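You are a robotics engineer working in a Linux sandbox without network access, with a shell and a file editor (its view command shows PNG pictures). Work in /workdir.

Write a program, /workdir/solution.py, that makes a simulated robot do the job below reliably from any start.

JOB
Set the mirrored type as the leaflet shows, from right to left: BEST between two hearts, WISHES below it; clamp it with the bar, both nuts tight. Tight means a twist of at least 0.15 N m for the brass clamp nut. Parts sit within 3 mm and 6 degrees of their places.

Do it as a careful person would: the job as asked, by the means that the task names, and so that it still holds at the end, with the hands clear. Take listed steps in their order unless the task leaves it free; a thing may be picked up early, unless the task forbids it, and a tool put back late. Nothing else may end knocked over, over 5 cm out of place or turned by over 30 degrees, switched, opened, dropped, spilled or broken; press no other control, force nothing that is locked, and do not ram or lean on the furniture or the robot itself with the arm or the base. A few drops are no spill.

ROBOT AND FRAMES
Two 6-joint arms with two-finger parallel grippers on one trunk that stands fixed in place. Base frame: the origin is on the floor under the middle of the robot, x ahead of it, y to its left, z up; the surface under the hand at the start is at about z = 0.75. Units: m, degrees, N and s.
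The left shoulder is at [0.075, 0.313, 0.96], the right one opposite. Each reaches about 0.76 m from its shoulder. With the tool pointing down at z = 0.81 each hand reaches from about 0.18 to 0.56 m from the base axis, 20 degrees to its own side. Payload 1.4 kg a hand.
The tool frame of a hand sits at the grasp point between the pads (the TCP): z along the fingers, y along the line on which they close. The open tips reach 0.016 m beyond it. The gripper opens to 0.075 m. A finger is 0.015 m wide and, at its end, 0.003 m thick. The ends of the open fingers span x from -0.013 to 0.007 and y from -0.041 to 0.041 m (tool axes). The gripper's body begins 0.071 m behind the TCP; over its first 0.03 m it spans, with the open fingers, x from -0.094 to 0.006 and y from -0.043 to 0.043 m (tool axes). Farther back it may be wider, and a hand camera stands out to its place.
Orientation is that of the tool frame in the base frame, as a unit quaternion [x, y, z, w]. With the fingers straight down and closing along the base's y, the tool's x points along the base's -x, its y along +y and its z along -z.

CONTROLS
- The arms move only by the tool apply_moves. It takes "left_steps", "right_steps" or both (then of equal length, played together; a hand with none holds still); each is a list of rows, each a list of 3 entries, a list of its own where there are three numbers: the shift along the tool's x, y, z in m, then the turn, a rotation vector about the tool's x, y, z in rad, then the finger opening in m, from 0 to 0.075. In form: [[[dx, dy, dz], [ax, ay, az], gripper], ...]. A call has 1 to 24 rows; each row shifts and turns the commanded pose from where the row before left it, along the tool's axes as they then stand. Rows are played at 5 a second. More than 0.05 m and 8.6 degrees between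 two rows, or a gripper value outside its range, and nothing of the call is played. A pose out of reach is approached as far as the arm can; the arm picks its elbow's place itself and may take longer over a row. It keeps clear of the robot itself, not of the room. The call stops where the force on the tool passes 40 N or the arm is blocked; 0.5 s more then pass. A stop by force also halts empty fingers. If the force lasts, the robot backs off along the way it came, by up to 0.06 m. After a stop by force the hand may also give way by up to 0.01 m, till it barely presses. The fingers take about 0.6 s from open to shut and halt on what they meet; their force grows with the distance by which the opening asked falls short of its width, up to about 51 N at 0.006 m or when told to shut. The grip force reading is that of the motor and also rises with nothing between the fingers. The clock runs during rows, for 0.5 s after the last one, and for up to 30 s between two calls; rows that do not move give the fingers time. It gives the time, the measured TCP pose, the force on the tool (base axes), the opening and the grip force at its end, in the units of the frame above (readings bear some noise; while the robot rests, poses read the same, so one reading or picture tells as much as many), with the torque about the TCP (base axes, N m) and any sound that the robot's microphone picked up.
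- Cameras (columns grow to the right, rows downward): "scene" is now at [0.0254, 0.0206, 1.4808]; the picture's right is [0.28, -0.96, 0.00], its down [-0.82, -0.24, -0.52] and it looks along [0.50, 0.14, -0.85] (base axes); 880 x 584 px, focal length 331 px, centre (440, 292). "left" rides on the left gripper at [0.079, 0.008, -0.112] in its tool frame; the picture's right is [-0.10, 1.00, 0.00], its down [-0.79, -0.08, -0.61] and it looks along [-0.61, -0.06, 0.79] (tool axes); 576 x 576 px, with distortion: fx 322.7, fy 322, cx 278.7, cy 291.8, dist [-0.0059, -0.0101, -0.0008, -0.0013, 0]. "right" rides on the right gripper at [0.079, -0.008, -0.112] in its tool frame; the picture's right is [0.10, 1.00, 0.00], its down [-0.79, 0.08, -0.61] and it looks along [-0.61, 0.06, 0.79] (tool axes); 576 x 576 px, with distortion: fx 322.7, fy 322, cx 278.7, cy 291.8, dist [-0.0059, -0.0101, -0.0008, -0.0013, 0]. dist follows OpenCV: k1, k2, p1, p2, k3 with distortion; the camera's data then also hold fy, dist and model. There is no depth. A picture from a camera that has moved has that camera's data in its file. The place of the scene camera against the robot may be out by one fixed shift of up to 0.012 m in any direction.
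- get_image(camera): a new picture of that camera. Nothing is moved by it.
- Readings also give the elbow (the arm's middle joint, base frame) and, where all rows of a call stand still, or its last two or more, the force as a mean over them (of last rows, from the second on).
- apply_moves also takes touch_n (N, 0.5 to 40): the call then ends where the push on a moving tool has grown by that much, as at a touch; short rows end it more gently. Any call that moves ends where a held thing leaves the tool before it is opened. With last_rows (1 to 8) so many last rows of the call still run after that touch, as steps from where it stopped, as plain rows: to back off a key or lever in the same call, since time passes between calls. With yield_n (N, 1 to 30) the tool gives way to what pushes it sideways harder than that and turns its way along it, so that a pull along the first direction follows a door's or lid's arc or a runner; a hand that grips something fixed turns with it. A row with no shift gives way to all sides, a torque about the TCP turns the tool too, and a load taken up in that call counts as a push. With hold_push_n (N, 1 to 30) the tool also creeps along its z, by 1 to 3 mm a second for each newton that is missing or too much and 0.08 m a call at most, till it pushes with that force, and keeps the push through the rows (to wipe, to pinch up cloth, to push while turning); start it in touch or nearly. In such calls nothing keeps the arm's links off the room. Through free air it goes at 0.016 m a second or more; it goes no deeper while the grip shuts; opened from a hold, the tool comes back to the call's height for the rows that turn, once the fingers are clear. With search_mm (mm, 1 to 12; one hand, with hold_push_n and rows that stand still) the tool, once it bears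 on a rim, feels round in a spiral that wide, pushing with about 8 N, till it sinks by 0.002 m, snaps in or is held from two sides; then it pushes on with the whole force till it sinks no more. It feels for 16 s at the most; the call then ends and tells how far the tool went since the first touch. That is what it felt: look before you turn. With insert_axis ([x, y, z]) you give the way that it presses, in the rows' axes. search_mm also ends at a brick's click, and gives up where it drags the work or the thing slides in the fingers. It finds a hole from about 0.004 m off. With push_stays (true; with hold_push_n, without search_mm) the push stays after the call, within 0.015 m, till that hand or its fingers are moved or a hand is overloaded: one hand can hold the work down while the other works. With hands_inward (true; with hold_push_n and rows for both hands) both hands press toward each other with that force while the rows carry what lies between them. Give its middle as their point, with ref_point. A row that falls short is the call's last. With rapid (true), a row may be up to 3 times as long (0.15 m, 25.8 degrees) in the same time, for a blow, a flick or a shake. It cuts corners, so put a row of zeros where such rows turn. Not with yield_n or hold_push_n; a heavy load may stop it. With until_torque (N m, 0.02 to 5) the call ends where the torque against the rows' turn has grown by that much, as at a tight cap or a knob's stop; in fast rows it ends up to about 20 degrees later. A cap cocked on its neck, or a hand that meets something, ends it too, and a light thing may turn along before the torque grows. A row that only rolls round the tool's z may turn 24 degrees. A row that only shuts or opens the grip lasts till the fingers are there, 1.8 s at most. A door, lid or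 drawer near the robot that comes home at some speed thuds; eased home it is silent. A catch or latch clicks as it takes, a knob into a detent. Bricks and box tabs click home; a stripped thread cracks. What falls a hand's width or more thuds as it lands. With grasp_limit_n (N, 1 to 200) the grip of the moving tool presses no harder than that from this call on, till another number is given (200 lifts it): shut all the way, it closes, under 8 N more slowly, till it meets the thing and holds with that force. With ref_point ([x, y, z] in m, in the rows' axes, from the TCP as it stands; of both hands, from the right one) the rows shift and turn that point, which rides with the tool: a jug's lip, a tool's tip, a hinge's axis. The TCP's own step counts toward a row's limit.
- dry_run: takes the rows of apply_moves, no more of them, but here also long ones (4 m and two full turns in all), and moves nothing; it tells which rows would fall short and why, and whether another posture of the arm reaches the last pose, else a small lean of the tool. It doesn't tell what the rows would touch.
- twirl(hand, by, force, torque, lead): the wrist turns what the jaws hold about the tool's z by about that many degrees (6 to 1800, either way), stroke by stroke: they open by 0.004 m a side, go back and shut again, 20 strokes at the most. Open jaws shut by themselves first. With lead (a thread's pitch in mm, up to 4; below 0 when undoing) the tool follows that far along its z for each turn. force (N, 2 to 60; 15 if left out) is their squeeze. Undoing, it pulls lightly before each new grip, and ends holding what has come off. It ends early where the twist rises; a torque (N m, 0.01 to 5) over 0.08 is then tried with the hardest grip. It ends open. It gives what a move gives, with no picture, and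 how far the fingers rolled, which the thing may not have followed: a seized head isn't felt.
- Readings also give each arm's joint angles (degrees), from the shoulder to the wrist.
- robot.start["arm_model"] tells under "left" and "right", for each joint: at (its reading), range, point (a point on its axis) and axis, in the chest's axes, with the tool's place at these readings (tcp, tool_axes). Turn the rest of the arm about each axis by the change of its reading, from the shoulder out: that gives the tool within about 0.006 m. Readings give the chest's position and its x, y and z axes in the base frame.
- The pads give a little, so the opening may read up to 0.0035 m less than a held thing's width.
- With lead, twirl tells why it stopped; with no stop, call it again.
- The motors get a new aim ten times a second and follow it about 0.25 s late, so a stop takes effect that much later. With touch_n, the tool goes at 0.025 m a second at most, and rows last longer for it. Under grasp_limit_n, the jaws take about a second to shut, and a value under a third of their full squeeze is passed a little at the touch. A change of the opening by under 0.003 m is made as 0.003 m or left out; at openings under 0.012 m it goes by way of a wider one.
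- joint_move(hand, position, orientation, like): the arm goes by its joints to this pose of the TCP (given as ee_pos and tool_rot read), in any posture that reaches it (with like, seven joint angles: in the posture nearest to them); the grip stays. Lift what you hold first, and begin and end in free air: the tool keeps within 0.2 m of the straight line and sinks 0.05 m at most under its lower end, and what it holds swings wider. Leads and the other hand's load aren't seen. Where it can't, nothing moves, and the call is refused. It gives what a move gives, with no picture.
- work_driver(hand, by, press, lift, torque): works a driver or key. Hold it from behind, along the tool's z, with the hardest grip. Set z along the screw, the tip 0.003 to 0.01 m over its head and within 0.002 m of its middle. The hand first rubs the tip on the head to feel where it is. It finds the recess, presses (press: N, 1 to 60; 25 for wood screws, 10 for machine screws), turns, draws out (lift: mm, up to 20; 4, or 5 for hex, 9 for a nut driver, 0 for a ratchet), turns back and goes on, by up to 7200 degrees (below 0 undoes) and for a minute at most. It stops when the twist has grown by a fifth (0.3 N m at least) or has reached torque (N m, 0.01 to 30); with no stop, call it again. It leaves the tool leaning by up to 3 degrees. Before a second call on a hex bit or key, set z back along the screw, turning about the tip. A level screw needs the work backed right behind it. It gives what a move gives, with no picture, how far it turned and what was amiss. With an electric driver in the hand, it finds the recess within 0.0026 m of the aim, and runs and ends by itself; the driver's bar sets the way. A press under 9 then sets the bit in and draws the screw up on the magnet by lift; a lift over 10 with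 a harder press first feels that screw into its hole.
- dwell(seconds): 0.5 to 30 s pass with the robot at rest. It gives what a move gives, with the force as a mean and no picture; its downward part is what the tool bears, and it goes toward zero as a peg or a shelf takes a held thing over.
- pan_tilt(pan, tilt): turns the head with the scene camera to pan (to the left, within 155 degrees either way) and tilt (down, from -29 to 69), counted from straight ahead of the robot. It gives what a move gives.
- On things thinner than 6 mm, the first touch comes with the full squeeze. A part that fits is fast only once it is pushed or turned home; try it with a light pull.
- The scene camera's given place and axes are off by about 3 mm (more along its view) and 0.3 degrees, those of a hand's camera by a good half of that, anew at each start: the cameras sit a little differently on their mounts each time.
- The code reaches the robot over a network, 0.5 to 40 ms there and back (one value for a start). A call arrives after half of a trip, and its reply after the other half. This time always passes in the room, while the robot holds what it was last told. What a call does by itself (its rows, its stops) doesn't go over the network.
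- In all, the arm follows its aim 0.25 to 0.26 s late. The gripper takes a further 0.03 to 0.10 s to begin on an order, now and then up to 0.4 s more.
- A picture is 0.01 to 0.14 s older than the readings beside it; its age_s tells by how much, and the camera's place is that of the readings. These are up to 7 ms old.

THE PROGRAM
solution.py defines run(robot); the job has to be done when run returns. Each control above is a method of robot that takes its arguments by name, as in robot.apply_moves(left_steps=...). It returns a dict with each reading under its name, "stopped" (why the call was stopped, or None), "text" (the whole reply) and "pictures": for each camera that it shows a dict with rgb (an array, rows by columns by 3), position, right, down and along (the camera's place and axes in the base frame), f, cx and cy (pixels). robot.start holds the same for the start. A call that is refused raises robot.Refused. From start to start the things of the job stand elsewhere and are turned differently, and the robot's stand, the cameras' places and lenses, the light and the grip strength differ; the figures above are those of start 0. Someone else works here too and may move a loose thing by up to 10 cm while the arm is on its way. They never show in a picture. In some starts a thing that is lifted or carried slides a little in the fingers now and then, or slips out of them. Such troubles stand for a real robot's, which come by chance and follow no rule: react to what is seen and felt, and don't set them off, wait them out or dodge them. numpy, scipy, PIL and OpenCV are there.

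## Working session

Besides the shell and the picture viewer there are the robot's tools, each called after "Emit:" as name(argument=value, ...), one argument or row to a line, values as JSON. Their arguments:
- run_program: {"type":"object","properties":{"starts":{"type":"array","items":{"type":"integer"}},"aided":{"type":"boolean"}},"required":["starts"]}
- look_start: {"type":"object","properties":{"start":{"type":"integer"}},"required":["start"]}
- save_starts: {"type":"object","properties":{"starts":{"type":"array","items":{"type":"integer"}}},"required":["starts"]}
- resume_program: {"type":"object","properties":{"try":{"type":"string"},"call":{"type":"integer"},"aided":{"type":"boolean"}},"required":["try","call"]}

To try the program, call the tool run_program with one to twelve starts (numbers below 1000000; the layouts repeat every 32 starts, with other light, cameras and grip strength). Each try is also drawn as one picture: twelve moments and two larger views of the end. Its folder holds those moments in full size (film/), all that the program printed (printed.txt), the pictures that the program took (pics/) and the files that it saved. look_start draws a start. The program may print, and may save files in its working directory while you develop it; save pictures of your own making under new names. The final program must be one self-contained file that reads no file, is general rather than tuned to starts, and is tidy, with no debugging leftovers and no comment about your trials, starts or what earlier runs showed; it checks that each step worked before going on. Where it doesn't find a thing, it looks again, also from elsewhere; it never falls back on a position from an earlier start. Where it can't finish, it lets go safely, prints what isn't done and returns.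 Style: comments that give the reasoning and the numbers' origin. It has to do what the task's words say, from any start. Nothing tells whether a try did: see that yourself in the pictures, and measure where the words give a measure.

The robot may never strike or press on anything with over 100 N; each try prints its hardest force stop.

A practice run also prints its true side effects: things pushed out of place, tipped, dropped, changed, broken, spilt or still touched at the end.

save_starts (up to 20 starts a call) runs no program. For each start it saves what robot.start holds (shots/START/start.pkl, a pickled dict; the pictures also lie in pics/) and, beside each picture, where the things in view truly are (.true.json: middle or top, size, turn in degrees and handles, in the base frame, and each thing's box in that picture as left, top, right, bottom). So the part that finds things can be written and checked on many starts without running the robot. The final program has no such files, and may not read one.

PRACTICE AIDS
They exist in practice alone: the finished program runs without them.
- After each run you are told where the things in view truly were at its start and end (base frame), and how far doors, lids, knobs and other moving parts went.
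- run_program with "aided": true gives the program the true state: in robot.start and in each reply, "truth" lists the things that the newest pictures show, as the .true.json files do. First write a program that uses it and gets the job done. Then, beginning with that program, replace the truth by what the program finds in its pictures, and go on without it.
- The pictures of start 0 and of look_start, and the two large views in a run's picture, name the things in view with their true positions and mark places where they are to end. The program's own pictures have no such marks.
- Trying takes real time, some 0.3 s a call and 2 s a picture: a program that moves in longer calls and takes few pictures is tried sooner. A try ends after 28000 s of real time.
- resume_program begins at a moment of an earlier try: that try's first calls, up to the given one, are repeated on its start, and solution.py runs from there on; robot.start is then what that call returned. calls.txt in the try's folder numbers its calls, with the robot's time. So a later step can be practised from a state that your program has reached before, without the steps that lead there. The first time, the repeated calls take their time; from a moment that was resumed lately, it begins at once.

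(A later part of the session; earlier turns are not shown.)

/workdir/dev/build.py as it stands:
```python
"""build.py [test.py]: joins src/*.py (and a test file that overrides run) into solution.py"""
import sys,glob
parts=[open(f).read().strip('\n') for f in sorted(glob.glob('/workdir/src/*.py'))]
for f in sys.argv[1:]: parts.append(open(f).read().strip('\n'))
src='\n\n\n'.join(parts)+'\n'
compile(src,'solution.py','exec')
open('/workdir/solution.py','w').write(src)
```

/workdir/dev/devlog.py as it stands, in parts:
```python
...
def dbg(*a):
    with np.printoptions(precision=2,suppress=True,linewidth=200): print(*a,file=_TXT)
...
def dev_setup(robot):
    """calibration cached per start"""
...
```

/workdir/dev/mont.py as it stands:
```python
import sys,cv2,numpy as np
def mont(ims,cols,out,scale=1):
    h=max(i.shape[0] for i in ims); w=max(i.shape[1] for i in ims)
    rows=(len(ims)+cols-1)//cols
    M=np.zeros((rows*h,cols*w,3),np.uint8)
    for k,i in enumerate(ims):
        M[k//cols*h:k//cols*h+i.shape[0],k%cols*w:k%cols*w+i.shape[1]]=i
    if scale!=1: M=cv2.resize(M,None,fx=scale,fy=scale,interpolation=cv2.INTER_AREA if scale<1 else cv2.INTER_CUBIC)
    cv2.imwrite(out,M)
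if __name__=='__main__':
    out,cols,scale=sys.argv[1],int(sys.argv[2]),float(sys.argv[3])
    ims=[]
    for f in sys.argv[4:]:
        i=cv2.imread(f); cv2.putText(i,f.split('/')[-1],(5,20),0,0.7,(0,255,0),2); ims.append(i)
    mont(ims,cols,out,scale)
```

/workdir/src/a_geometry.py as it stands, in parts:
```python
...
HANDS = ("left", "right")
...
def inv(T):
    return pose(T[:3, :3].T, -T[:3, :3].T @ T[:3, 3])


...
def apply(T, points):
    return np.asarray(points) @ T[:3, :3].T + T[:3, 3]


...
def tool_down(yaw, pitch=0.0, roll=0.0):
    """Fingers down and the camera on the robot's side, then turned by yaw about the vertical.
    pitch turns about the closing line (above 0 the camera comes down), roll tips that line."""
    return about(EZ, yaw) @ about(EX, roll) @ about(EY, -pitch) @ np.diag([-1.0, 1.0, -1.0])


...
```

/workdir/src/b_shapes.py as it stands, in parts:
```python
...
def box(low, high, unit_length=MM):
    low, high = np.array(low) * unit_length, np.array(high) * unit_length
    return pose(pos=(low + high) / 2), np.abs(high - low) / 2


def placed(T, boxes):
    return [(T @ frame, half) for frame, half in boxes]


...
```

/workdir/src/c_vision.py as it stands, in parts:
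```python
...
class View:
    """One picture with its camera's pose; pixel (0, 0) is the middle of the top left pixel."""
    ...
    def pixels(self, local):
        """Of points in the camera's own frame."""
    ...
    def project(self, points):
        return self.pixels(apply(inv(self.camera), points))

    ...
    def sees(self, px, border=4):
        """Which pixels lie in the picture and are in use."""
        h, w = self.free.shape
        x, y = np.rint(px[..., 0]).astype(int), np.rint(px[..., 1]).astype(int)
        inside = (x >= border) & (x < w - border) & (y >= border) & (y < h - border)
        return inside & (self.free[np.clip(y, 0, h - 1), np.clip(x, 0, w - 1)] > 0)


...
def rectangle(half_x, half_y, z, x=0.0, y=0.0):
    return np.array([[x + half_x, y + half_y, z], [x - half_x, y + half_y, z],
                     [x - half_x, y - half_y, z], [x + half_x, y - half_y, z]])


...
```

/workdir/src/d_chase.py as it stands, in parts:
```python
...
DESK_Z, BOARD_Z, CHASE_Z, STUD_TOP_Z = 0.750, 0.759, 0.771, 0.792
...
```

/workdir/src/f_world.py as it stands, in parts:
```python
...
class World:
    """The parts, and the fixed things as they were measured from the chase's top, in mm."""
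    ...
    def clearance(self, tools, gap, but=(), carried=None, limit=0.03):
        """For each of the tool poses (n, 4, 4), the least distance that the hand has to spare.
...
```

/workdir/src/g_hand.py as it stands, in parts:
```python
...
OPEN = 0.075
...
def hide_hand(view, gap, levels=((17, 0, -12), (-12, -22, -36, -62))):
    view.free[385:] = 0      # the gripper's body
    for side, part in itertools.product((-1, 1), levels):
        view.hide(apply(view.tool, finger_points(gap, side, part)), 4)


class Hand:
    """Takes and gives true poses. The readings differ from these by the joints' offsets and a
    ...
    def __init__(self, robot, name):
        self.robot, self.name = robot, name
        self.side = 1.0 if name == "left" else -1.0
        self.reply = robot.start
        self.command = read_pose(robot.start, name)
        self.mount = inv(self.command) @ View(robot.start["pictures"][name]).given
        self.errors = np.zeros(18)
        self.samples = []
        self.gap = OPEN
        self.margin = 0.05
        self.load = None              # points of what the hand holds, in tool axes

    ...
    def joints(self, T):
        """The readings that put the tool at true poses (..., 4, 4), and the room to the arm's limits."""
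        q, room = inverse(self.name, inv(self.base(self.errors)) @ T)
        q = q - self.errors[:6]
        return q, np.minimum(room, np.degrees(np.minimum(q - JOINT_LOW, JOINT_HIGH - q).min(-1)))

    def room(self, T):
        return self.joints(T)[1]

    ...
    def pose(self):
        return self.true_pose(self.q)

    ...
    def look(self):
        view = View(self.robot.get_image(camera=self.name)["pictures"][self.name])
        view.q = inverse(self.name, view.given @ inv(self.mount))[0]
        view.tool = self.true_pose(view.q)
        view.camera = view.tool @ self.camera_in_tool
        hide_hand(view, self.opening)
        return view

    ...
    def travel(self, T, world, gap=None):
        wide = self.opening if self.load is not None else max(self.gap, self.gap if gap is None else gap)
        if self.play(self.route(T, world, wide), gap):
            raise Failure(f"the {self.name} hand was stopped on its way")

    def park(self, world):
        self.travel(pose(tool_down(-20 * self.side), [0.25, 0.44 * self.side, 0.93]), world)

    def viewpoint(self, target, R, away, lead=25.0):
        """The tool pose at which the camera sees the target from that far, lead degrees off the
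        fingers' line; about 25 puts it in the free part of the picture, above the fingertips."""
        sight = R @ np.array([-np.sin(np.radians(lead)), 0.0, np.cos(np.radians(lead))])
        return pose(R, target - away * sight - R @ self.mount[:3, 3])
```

View /tmp/a.png

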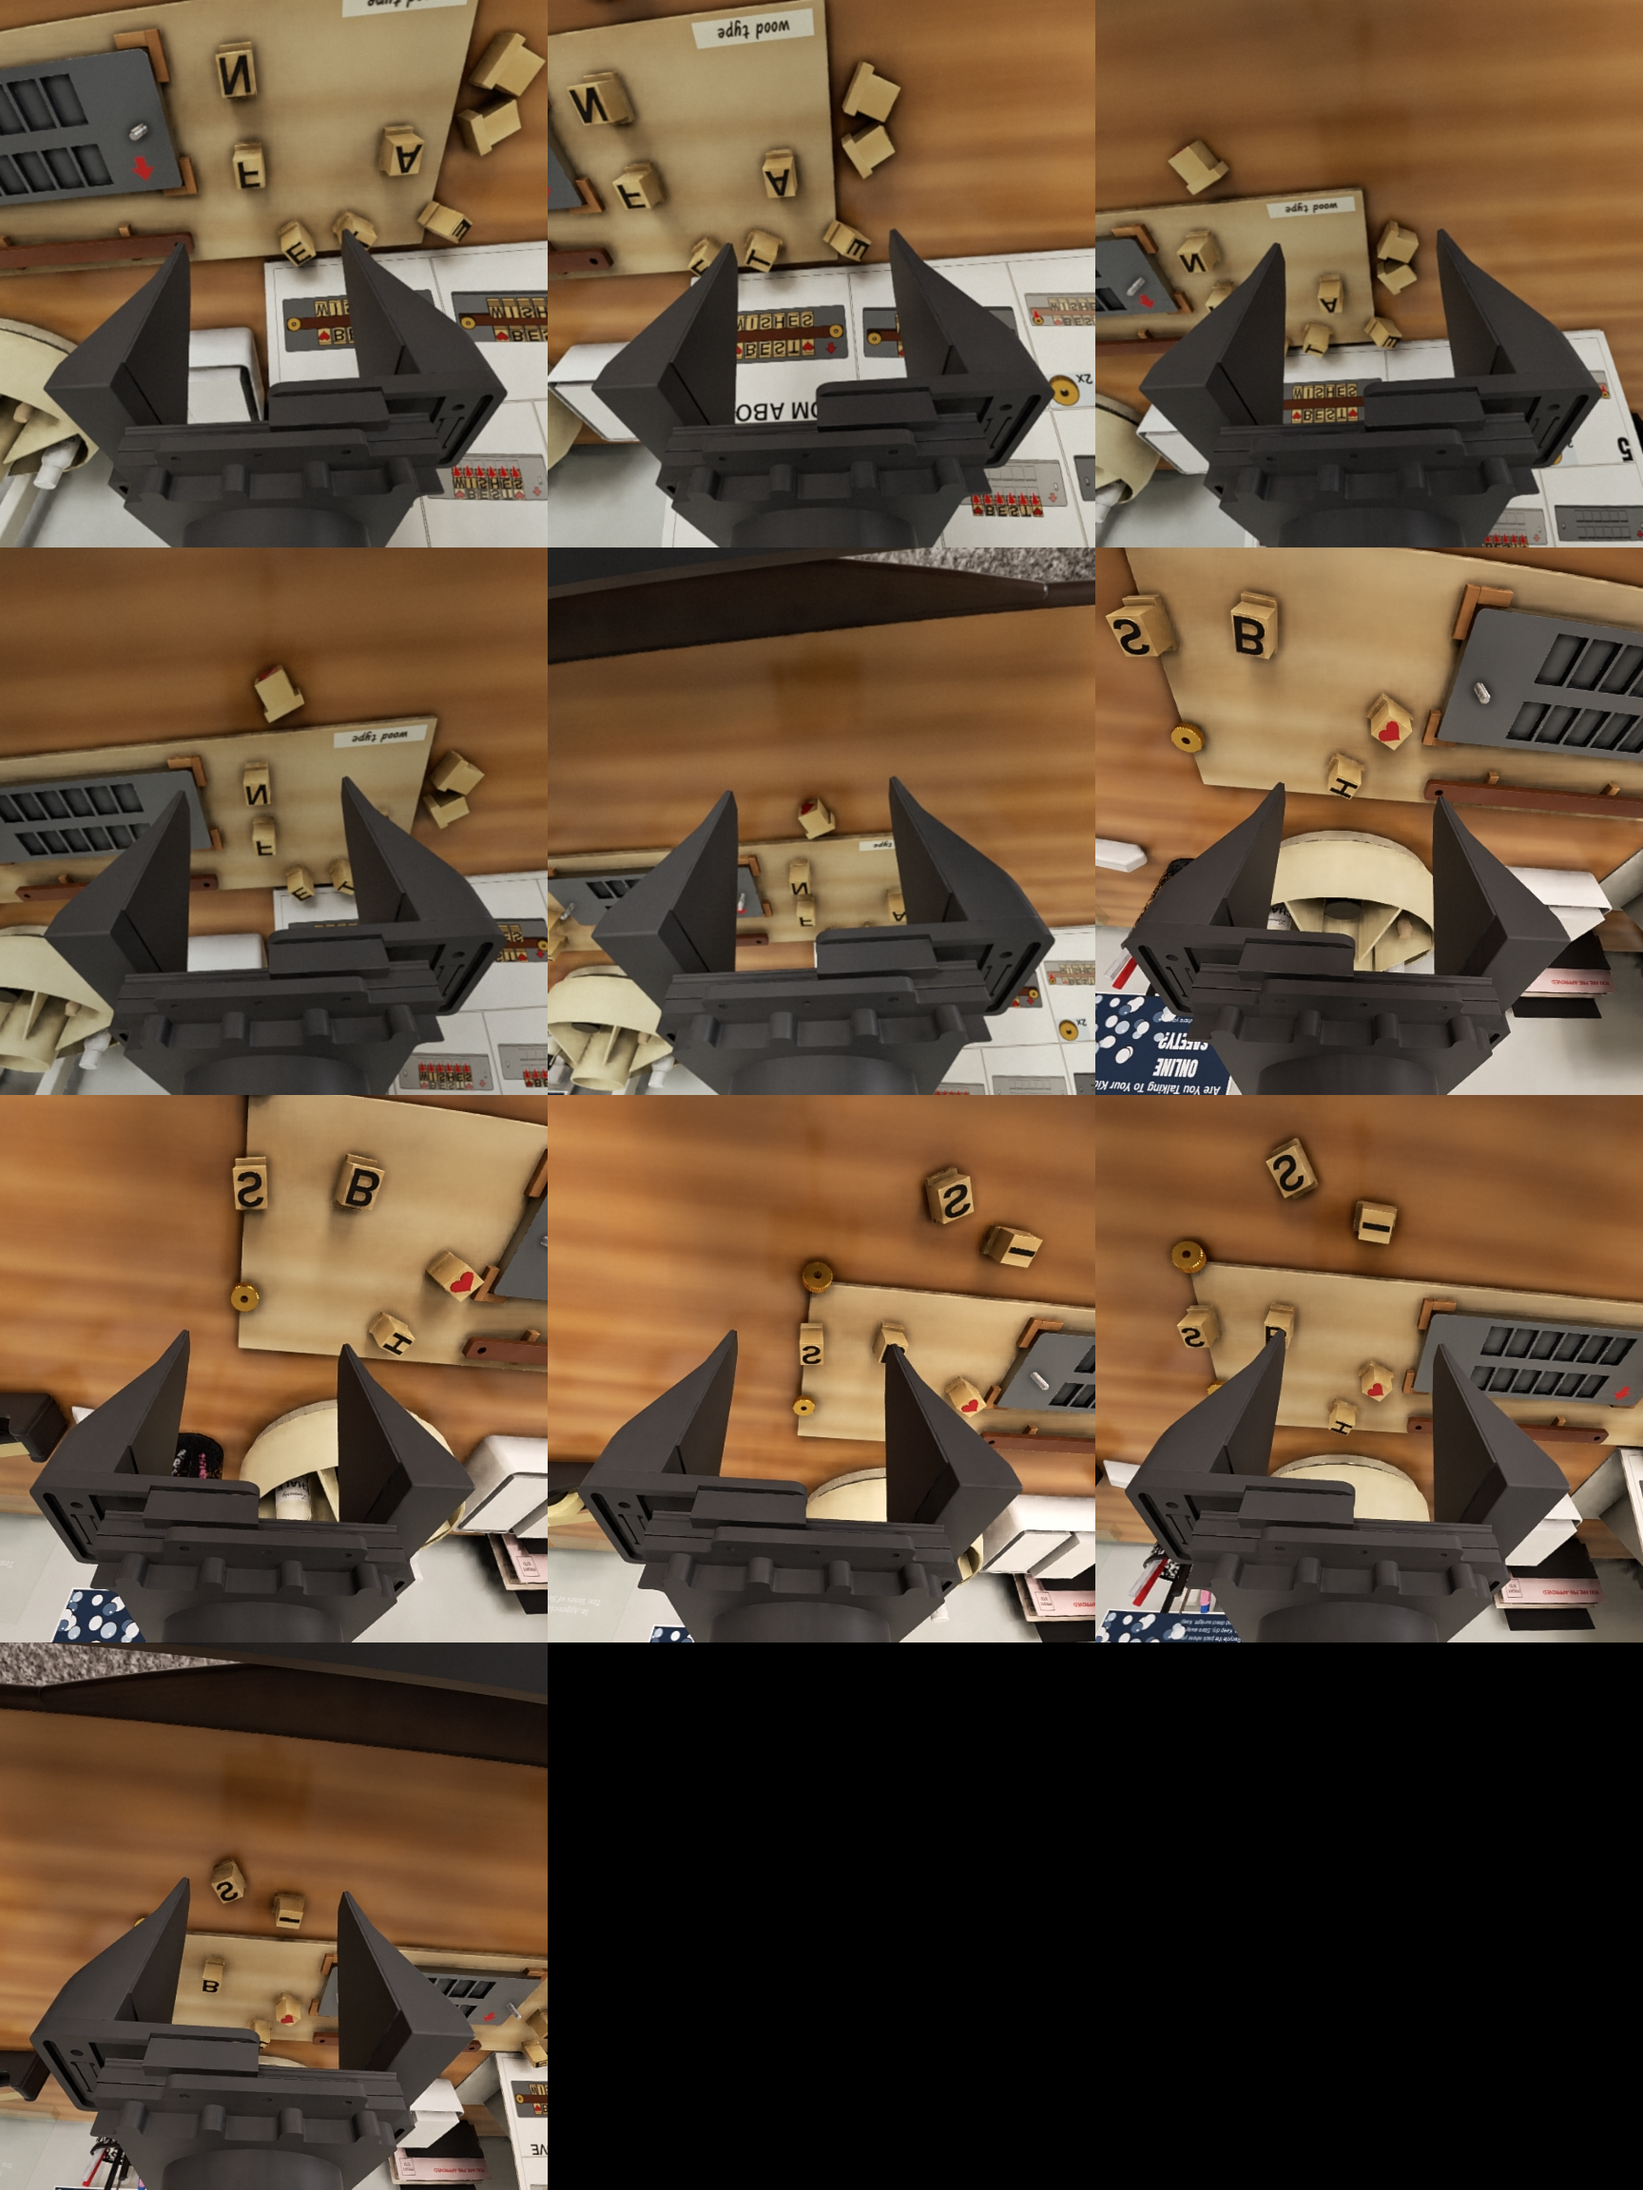

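```bash
cd /workdir/dev; cat survey.py; ls ../shots/0 ../shots/0/pics; python3 - <<'E'
import json,glob,numpy as np,cv2
im=np.full((900,1500,3),255,np.uint8)
P=lambda x,y:(int(750-y*1400),int(350-x*1400))
cv2.rectangle(im,P(.125,.33),P(-.065,-.33),(0,0,0));cv2.rectangle(im,P(.045,.125),P(-.045,-.125),(0,0,0))
tilts=[];pos=[]
for s in range(32):
    T={}
    for f in glob.glob(f'../shots/{s}/**/*.true.json',recursive=True):
        d=json.load(open(f));d=d if isinstance(d,list) else d.get('things',d)
        for t in d:
            if 'centre' in t: T[t['name'],tuple(t['centre'])]=t
    bar=[t for t in T.values() if t['name']=='clamp bar']
    c=np.array(bar[0]['centre'])-[.096,0,0]
    for t in T.values():
        if 'block' in t['name'] or 'nut' in t['name']:
            p=np.array(t['centre'])-c;nut='nut' in t['name'];tl=t.get('tilt',0)
            col=(0,160,255) if nut else (0,150,0) if tl<3 else (255,0,0) if abs(tl-90)<3 else (255,0,255) if abs(tl-100)<3 else (0,0,255)
            cv2.circle(im,P(p[0],p[1]),5 if tl<3 or not nut else 9,col,-1);pos.append(p)
            if col==(0,0,255) or (nut and tl>=3): tilts.append((s,'nut' if nut else 'blk',tl,round(t['centre'][2],3),p[:2].round(3).tolist()))
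    if s==0: print(t)
for t in tilts: print(t)
print(np.min(pos,0),np.max(pos,0))
cv2.imwrite('/tmp/a.png',im)
E
```

```text
import json,glob
for s in range(8,32):
    T={}
    for c in ['scene','left','right']:
        for t in json.load(open(f'shots/{s}/pics/000_{c}.true.json'))['things']:
            T[(t['name'],tuple(t['centre']))]=t
    print('--',s,len(T),'; '.join(f"{t['name'].replace(' type block','').replace('letter ','').replace('brass clamp ','')} {t['centre'][0]*1000:.0f},{t['centre'][1]*1000:.0f},{t['centre'][2]*1000-750:.0f} y{t.get('yaw',999):.0f}{' T%d'%t['tilt'] if t.get('tilt') else ''}" for t in T.values()))
../shots/0:
pics
start.pkl

../shots/0/pics:
000_left.json
000_left.png
000_left.true.json
000_right.json
000_right.png
000_right.true.json
000_scene.json
000_scene.png
000_scene.true.json
{'name': 'letter a type block', 'centre': [0.489, 0.33, 0.774], 'size': [0.02, 0.03, 0.03], 'yaw': -90.0, 'tilt': 0, 'foot_top_z': [0.759, 0.789], 'box': [202, 331, 221, 358]}
(2, 'nut', 90, 0.762, [-0.077, -0.162])
(3, 'blk', 23, 0.77, [0.013, -0.342])
(3, 'blk', 16, 0.769, [0.067, -0.349])
(4, 'blk', 25, 0.77, [-0.051, 0.342])
(4, 'blk', 22, 0.769, [0.005, -0.347])
(5, 'blk', 22, 0.769, [-0.082, -0.179])
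(6, 'blk', 22, 0.77, [0.052, 0.343])
(6, 'blk', 21, 0.769, [-0.083, -0.324])
(7, 'blk', 27, 0.77, [-0.08, -0.237])
(8, 'blk', 24, 0.77, [0.081, 0.341])
(10, 'blk', 23, 0.77, [0.048, -0.342])
(10, 'blk', 23, 0.77, [0.022, 0.342])
(13, 'blk', 27, 0.771, [0.098, 0.34])
(13, 'nut', 47, 0.761, [-0.07, -0.326])
(14, 'blk', 20, 0.77, [-0.079, -0.262])
(15, 'blk', 22, 0.77, [-0.048, -0.344])
(17, 'blk', 25, 0.771, [-0.051, 0.341])
(17, 'nut', 26, 0.758, [-0.074, -0.274])
(18, 'blk', 30, 0.77, [-0.08, 0.22])
(19, 'blk', 23, 0.77, [0.098, 0.342])
(19, 'nut', 90, 0.762, [0.072, -0.342])
(21, 'blk', 22, 0.769, [0.029, 0.345])
(21, 'blk', 25, 0.77, [-0.079, 0.263])
(22, 'blk', 23, 0.769, [-0.049, -0.346])
(28, 'blk', 20, 0.77, [-0.08, -0.267])
(30, 'blk', 24, 0.769, [-0.036, 0.344])
(30, 'blk', 21, 0.77, [-0.078, 0.19])
(31, 'nut', 25, 0.758, [0.001, -0.34])
[-0.231 -0.366 -0.016] [0.165 0.384 0.003]
```

View /tmp/a.png

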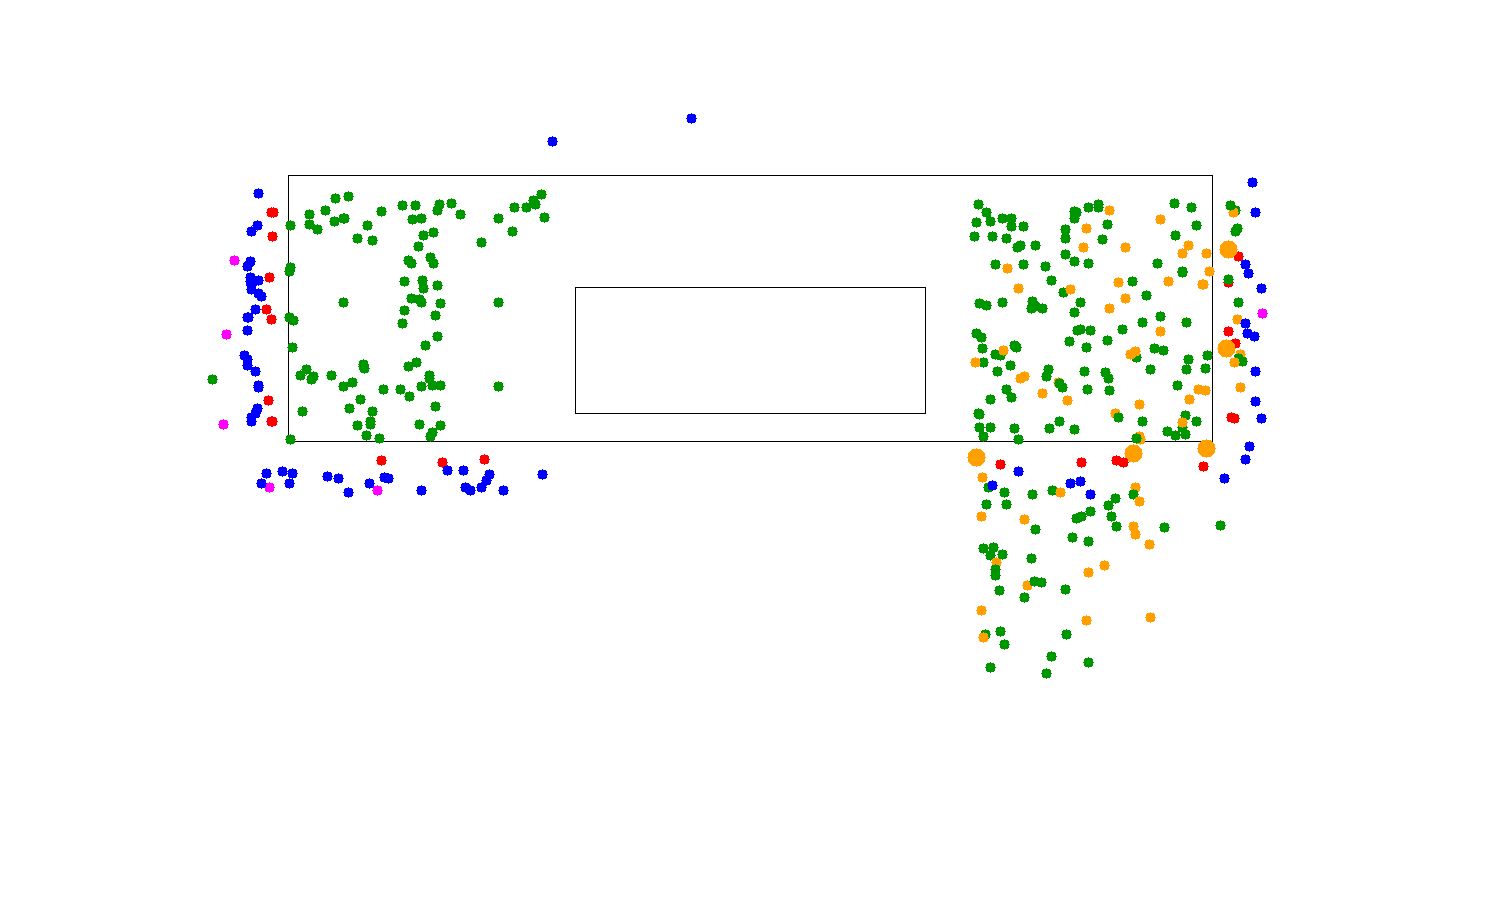

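```bash
cd /workdir; cat > src/i_survey.py <<'E'
# ---------------------------------------------------------------- looking over the desk

def desk_grid(chase, xs, ys, step=0.03):
    """Points at a block's half height over this stretch of the chase's frame."""
    return apply(chase, [[x, y, 0.0] for x in np.arange(xs[0], xs[1] + 1e-6, step) for y in np.arange(ys[0], ys[1] + 1e-6, step)])


def look_over(hand, world, spots, times=3, most=12):
    """Takes pictures till each spot has shown so many times, each time from another side."""
    targets = spots[np.unique(np.floor(spots[:, :2] / 0.06), axis=0, return_index=True)[1]]
    turns = [tool_down(*t) for t in itertools.product(range(-150, 151, 30), (-15, 0, 15, 30), (-20, 0, 20))]
    options = np.array([hand.viewpoint(np.zeros(3), R, away, 17) for R in turns for away in (0.22, 0.27)])
    options = np.concatenate([options + pose(np.zeros((3, 3)), target) * [[1], [1], [1], [0]] for target in targets])
    options = options[hand.room(options) > 8]
    options = options[np.random.default_rng(len(world.parts)).permutation(len(options))[:1200]]
    options = options[world.clearance(options, hand.gap, limit=0.04) > 0.025]
    if not len(options):
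        return []
    cameras = options @ hand.camera_in_tool
    sights = spots - cameras[:, None, :3, 3]
    ranges = np.linalg.norm(sights, axis=2)
    free = cv2.erode(hand.blank.free, np.ones((41, 41), np.uint8), borderValue=0)
    px = np.clip(np.rint(hand.blank.pixels(sights @ cameras[:, :3, :3])).astype(int), 0, len(free) - 1)
    sights /= ranges[..., None]
    # Beyond 0.35 m a letter's stroke is under 4 pixels wide; in a flat view things hide each other.
    worth = free[px[..., 1], px[..., 0]] * (ranges < 0.35) * (sights[..., 2] < -0.6) * np.minimum(1, 0.28 / ranges)
    need, chosen = np.full(len(spots), float(times)), []
    while len(chosen) < most:
        gain = worth @ np.where(need > 0.3, need, 0) ** 1.5
        best = gain.argmax()
        if gain[best] < 0.5 + 0.04 * len(spots):
            break
        chosen.append(options[best])
        need -= worth[best]
        worth = worth * np.where(worth[best] > 0, np.minimum(1, np.linalg.norm(sights - sights[best], axis=2) / 0.35), 1)
    views = []
    while chosen:
        nearest = np.abs(hand.joints(np.array(chosen))[0] - hand.q).max(1).argmin()
        hand.travel(chosen.pop(nearest), world)
        views.append(hand.look())
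    return views
E
python3 - <<'E'
import re
p='/workdir/src/g_hand.py';s=open(p).read()
s=s.replace("""        self.mount = inv(self.command) @ View(robot.start["pictures"][name]).given
""","""        self.blank = View(robot.start["pictures"][name])      # for its lens and what the hand hides
        self.blank.tool = self.command
        hide_hand(self.blank, OPEN)
        self.mount = inv(self.command) @ self.blank.given
""")
open(p,'w').write(s)
E
cat > dev/x_survey2.py <<'E'
import time
def run(robot):
    H,C=dev_setup(robot);W=World(C)
    W.behind+=placed(C,[box((-250,-420,-50),(190,420,22))])
    for h in H.values():
        h.tag='survey';t=time.process_time()
        ys=sorted((0.02*h.side,0.41*h.side))
        spots=np.concatenate([desk_grid(C,(-.14,.16),sorted((.14*h.side,.38*h.side))),desk_grid(C,(.10,.16),sorted((.02*h.side,.11*h.side))),desk_grid(C,(-.23,-.17),sorted((.17*h.side,.32*h.side)))])
        V=look_over(h,W,spots);dbg(h.name,len(V),time.process_time()-t);h.tag=''
        h.park(W)
E
python3 dev/build.py dev/devlog.py dev/x_survey2.py; cd dev; cat > t27.py <<'E'
from lib import *
class R: pass
r=R();r.start=pickle.load(open('../shots/0/start.pkl','rb'))
for cx,cy in ((.455,.04),(.555,-.06)):
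  C=pose(pos=[cx,cy,CHASE_Z]);W=World(C);W.behind+=placed(C,[box((-250,-420,-50),(190,420,22))])
  for n in HANDS:
    h=Hand(r,n);L=[];h.travel=lambda T,w:L.append(T);h.look=lambda:0;t=time.time()
    spots=np.concatenate([desk_grid(C,(-.14,.16),sorted((.14*h.side,.38*h.side))),desk_grid(C,(.10,.16),sorted((.02*h.side,.11*h.side))),desk_grid(C,(-.23,-.17),sorted((.17*h.side,.32*h.side)))])
    V=look_over(h,W,spots);print(n,len(V),time.time()-t,len(spots))
    cnt=np.zeros(len(spots))
    for T in L:
        h.blank.camera=T@h.mount;cnt+=h.blank.sees(h.blank.project(spots),20)&(np.linalg.norm(spots-h.blank.camera[:3,3],axis=1)<.35)
    print(np.bincount(cnt.astype(int)),apply(inv(C),spots[cnt<2])[:,:2].round(2).tolist())
E
python3 t27.py
```

```text
left 10 0.06768178939819336 129
[ 0  0  1 21 41 41 21  4] []
right 10 0.053734779357910156 129
[ 0  0  2 19 24 36 33 11  1  3] []
left 11 0.05733489990234375 129
[ 0  1  4 17 24 29 16 22 11  5] [[0.1, 0.02]]
right 11 0.05601239204406738 129
[ 0  0  1 18 28 35 26 13  6  2] []
```

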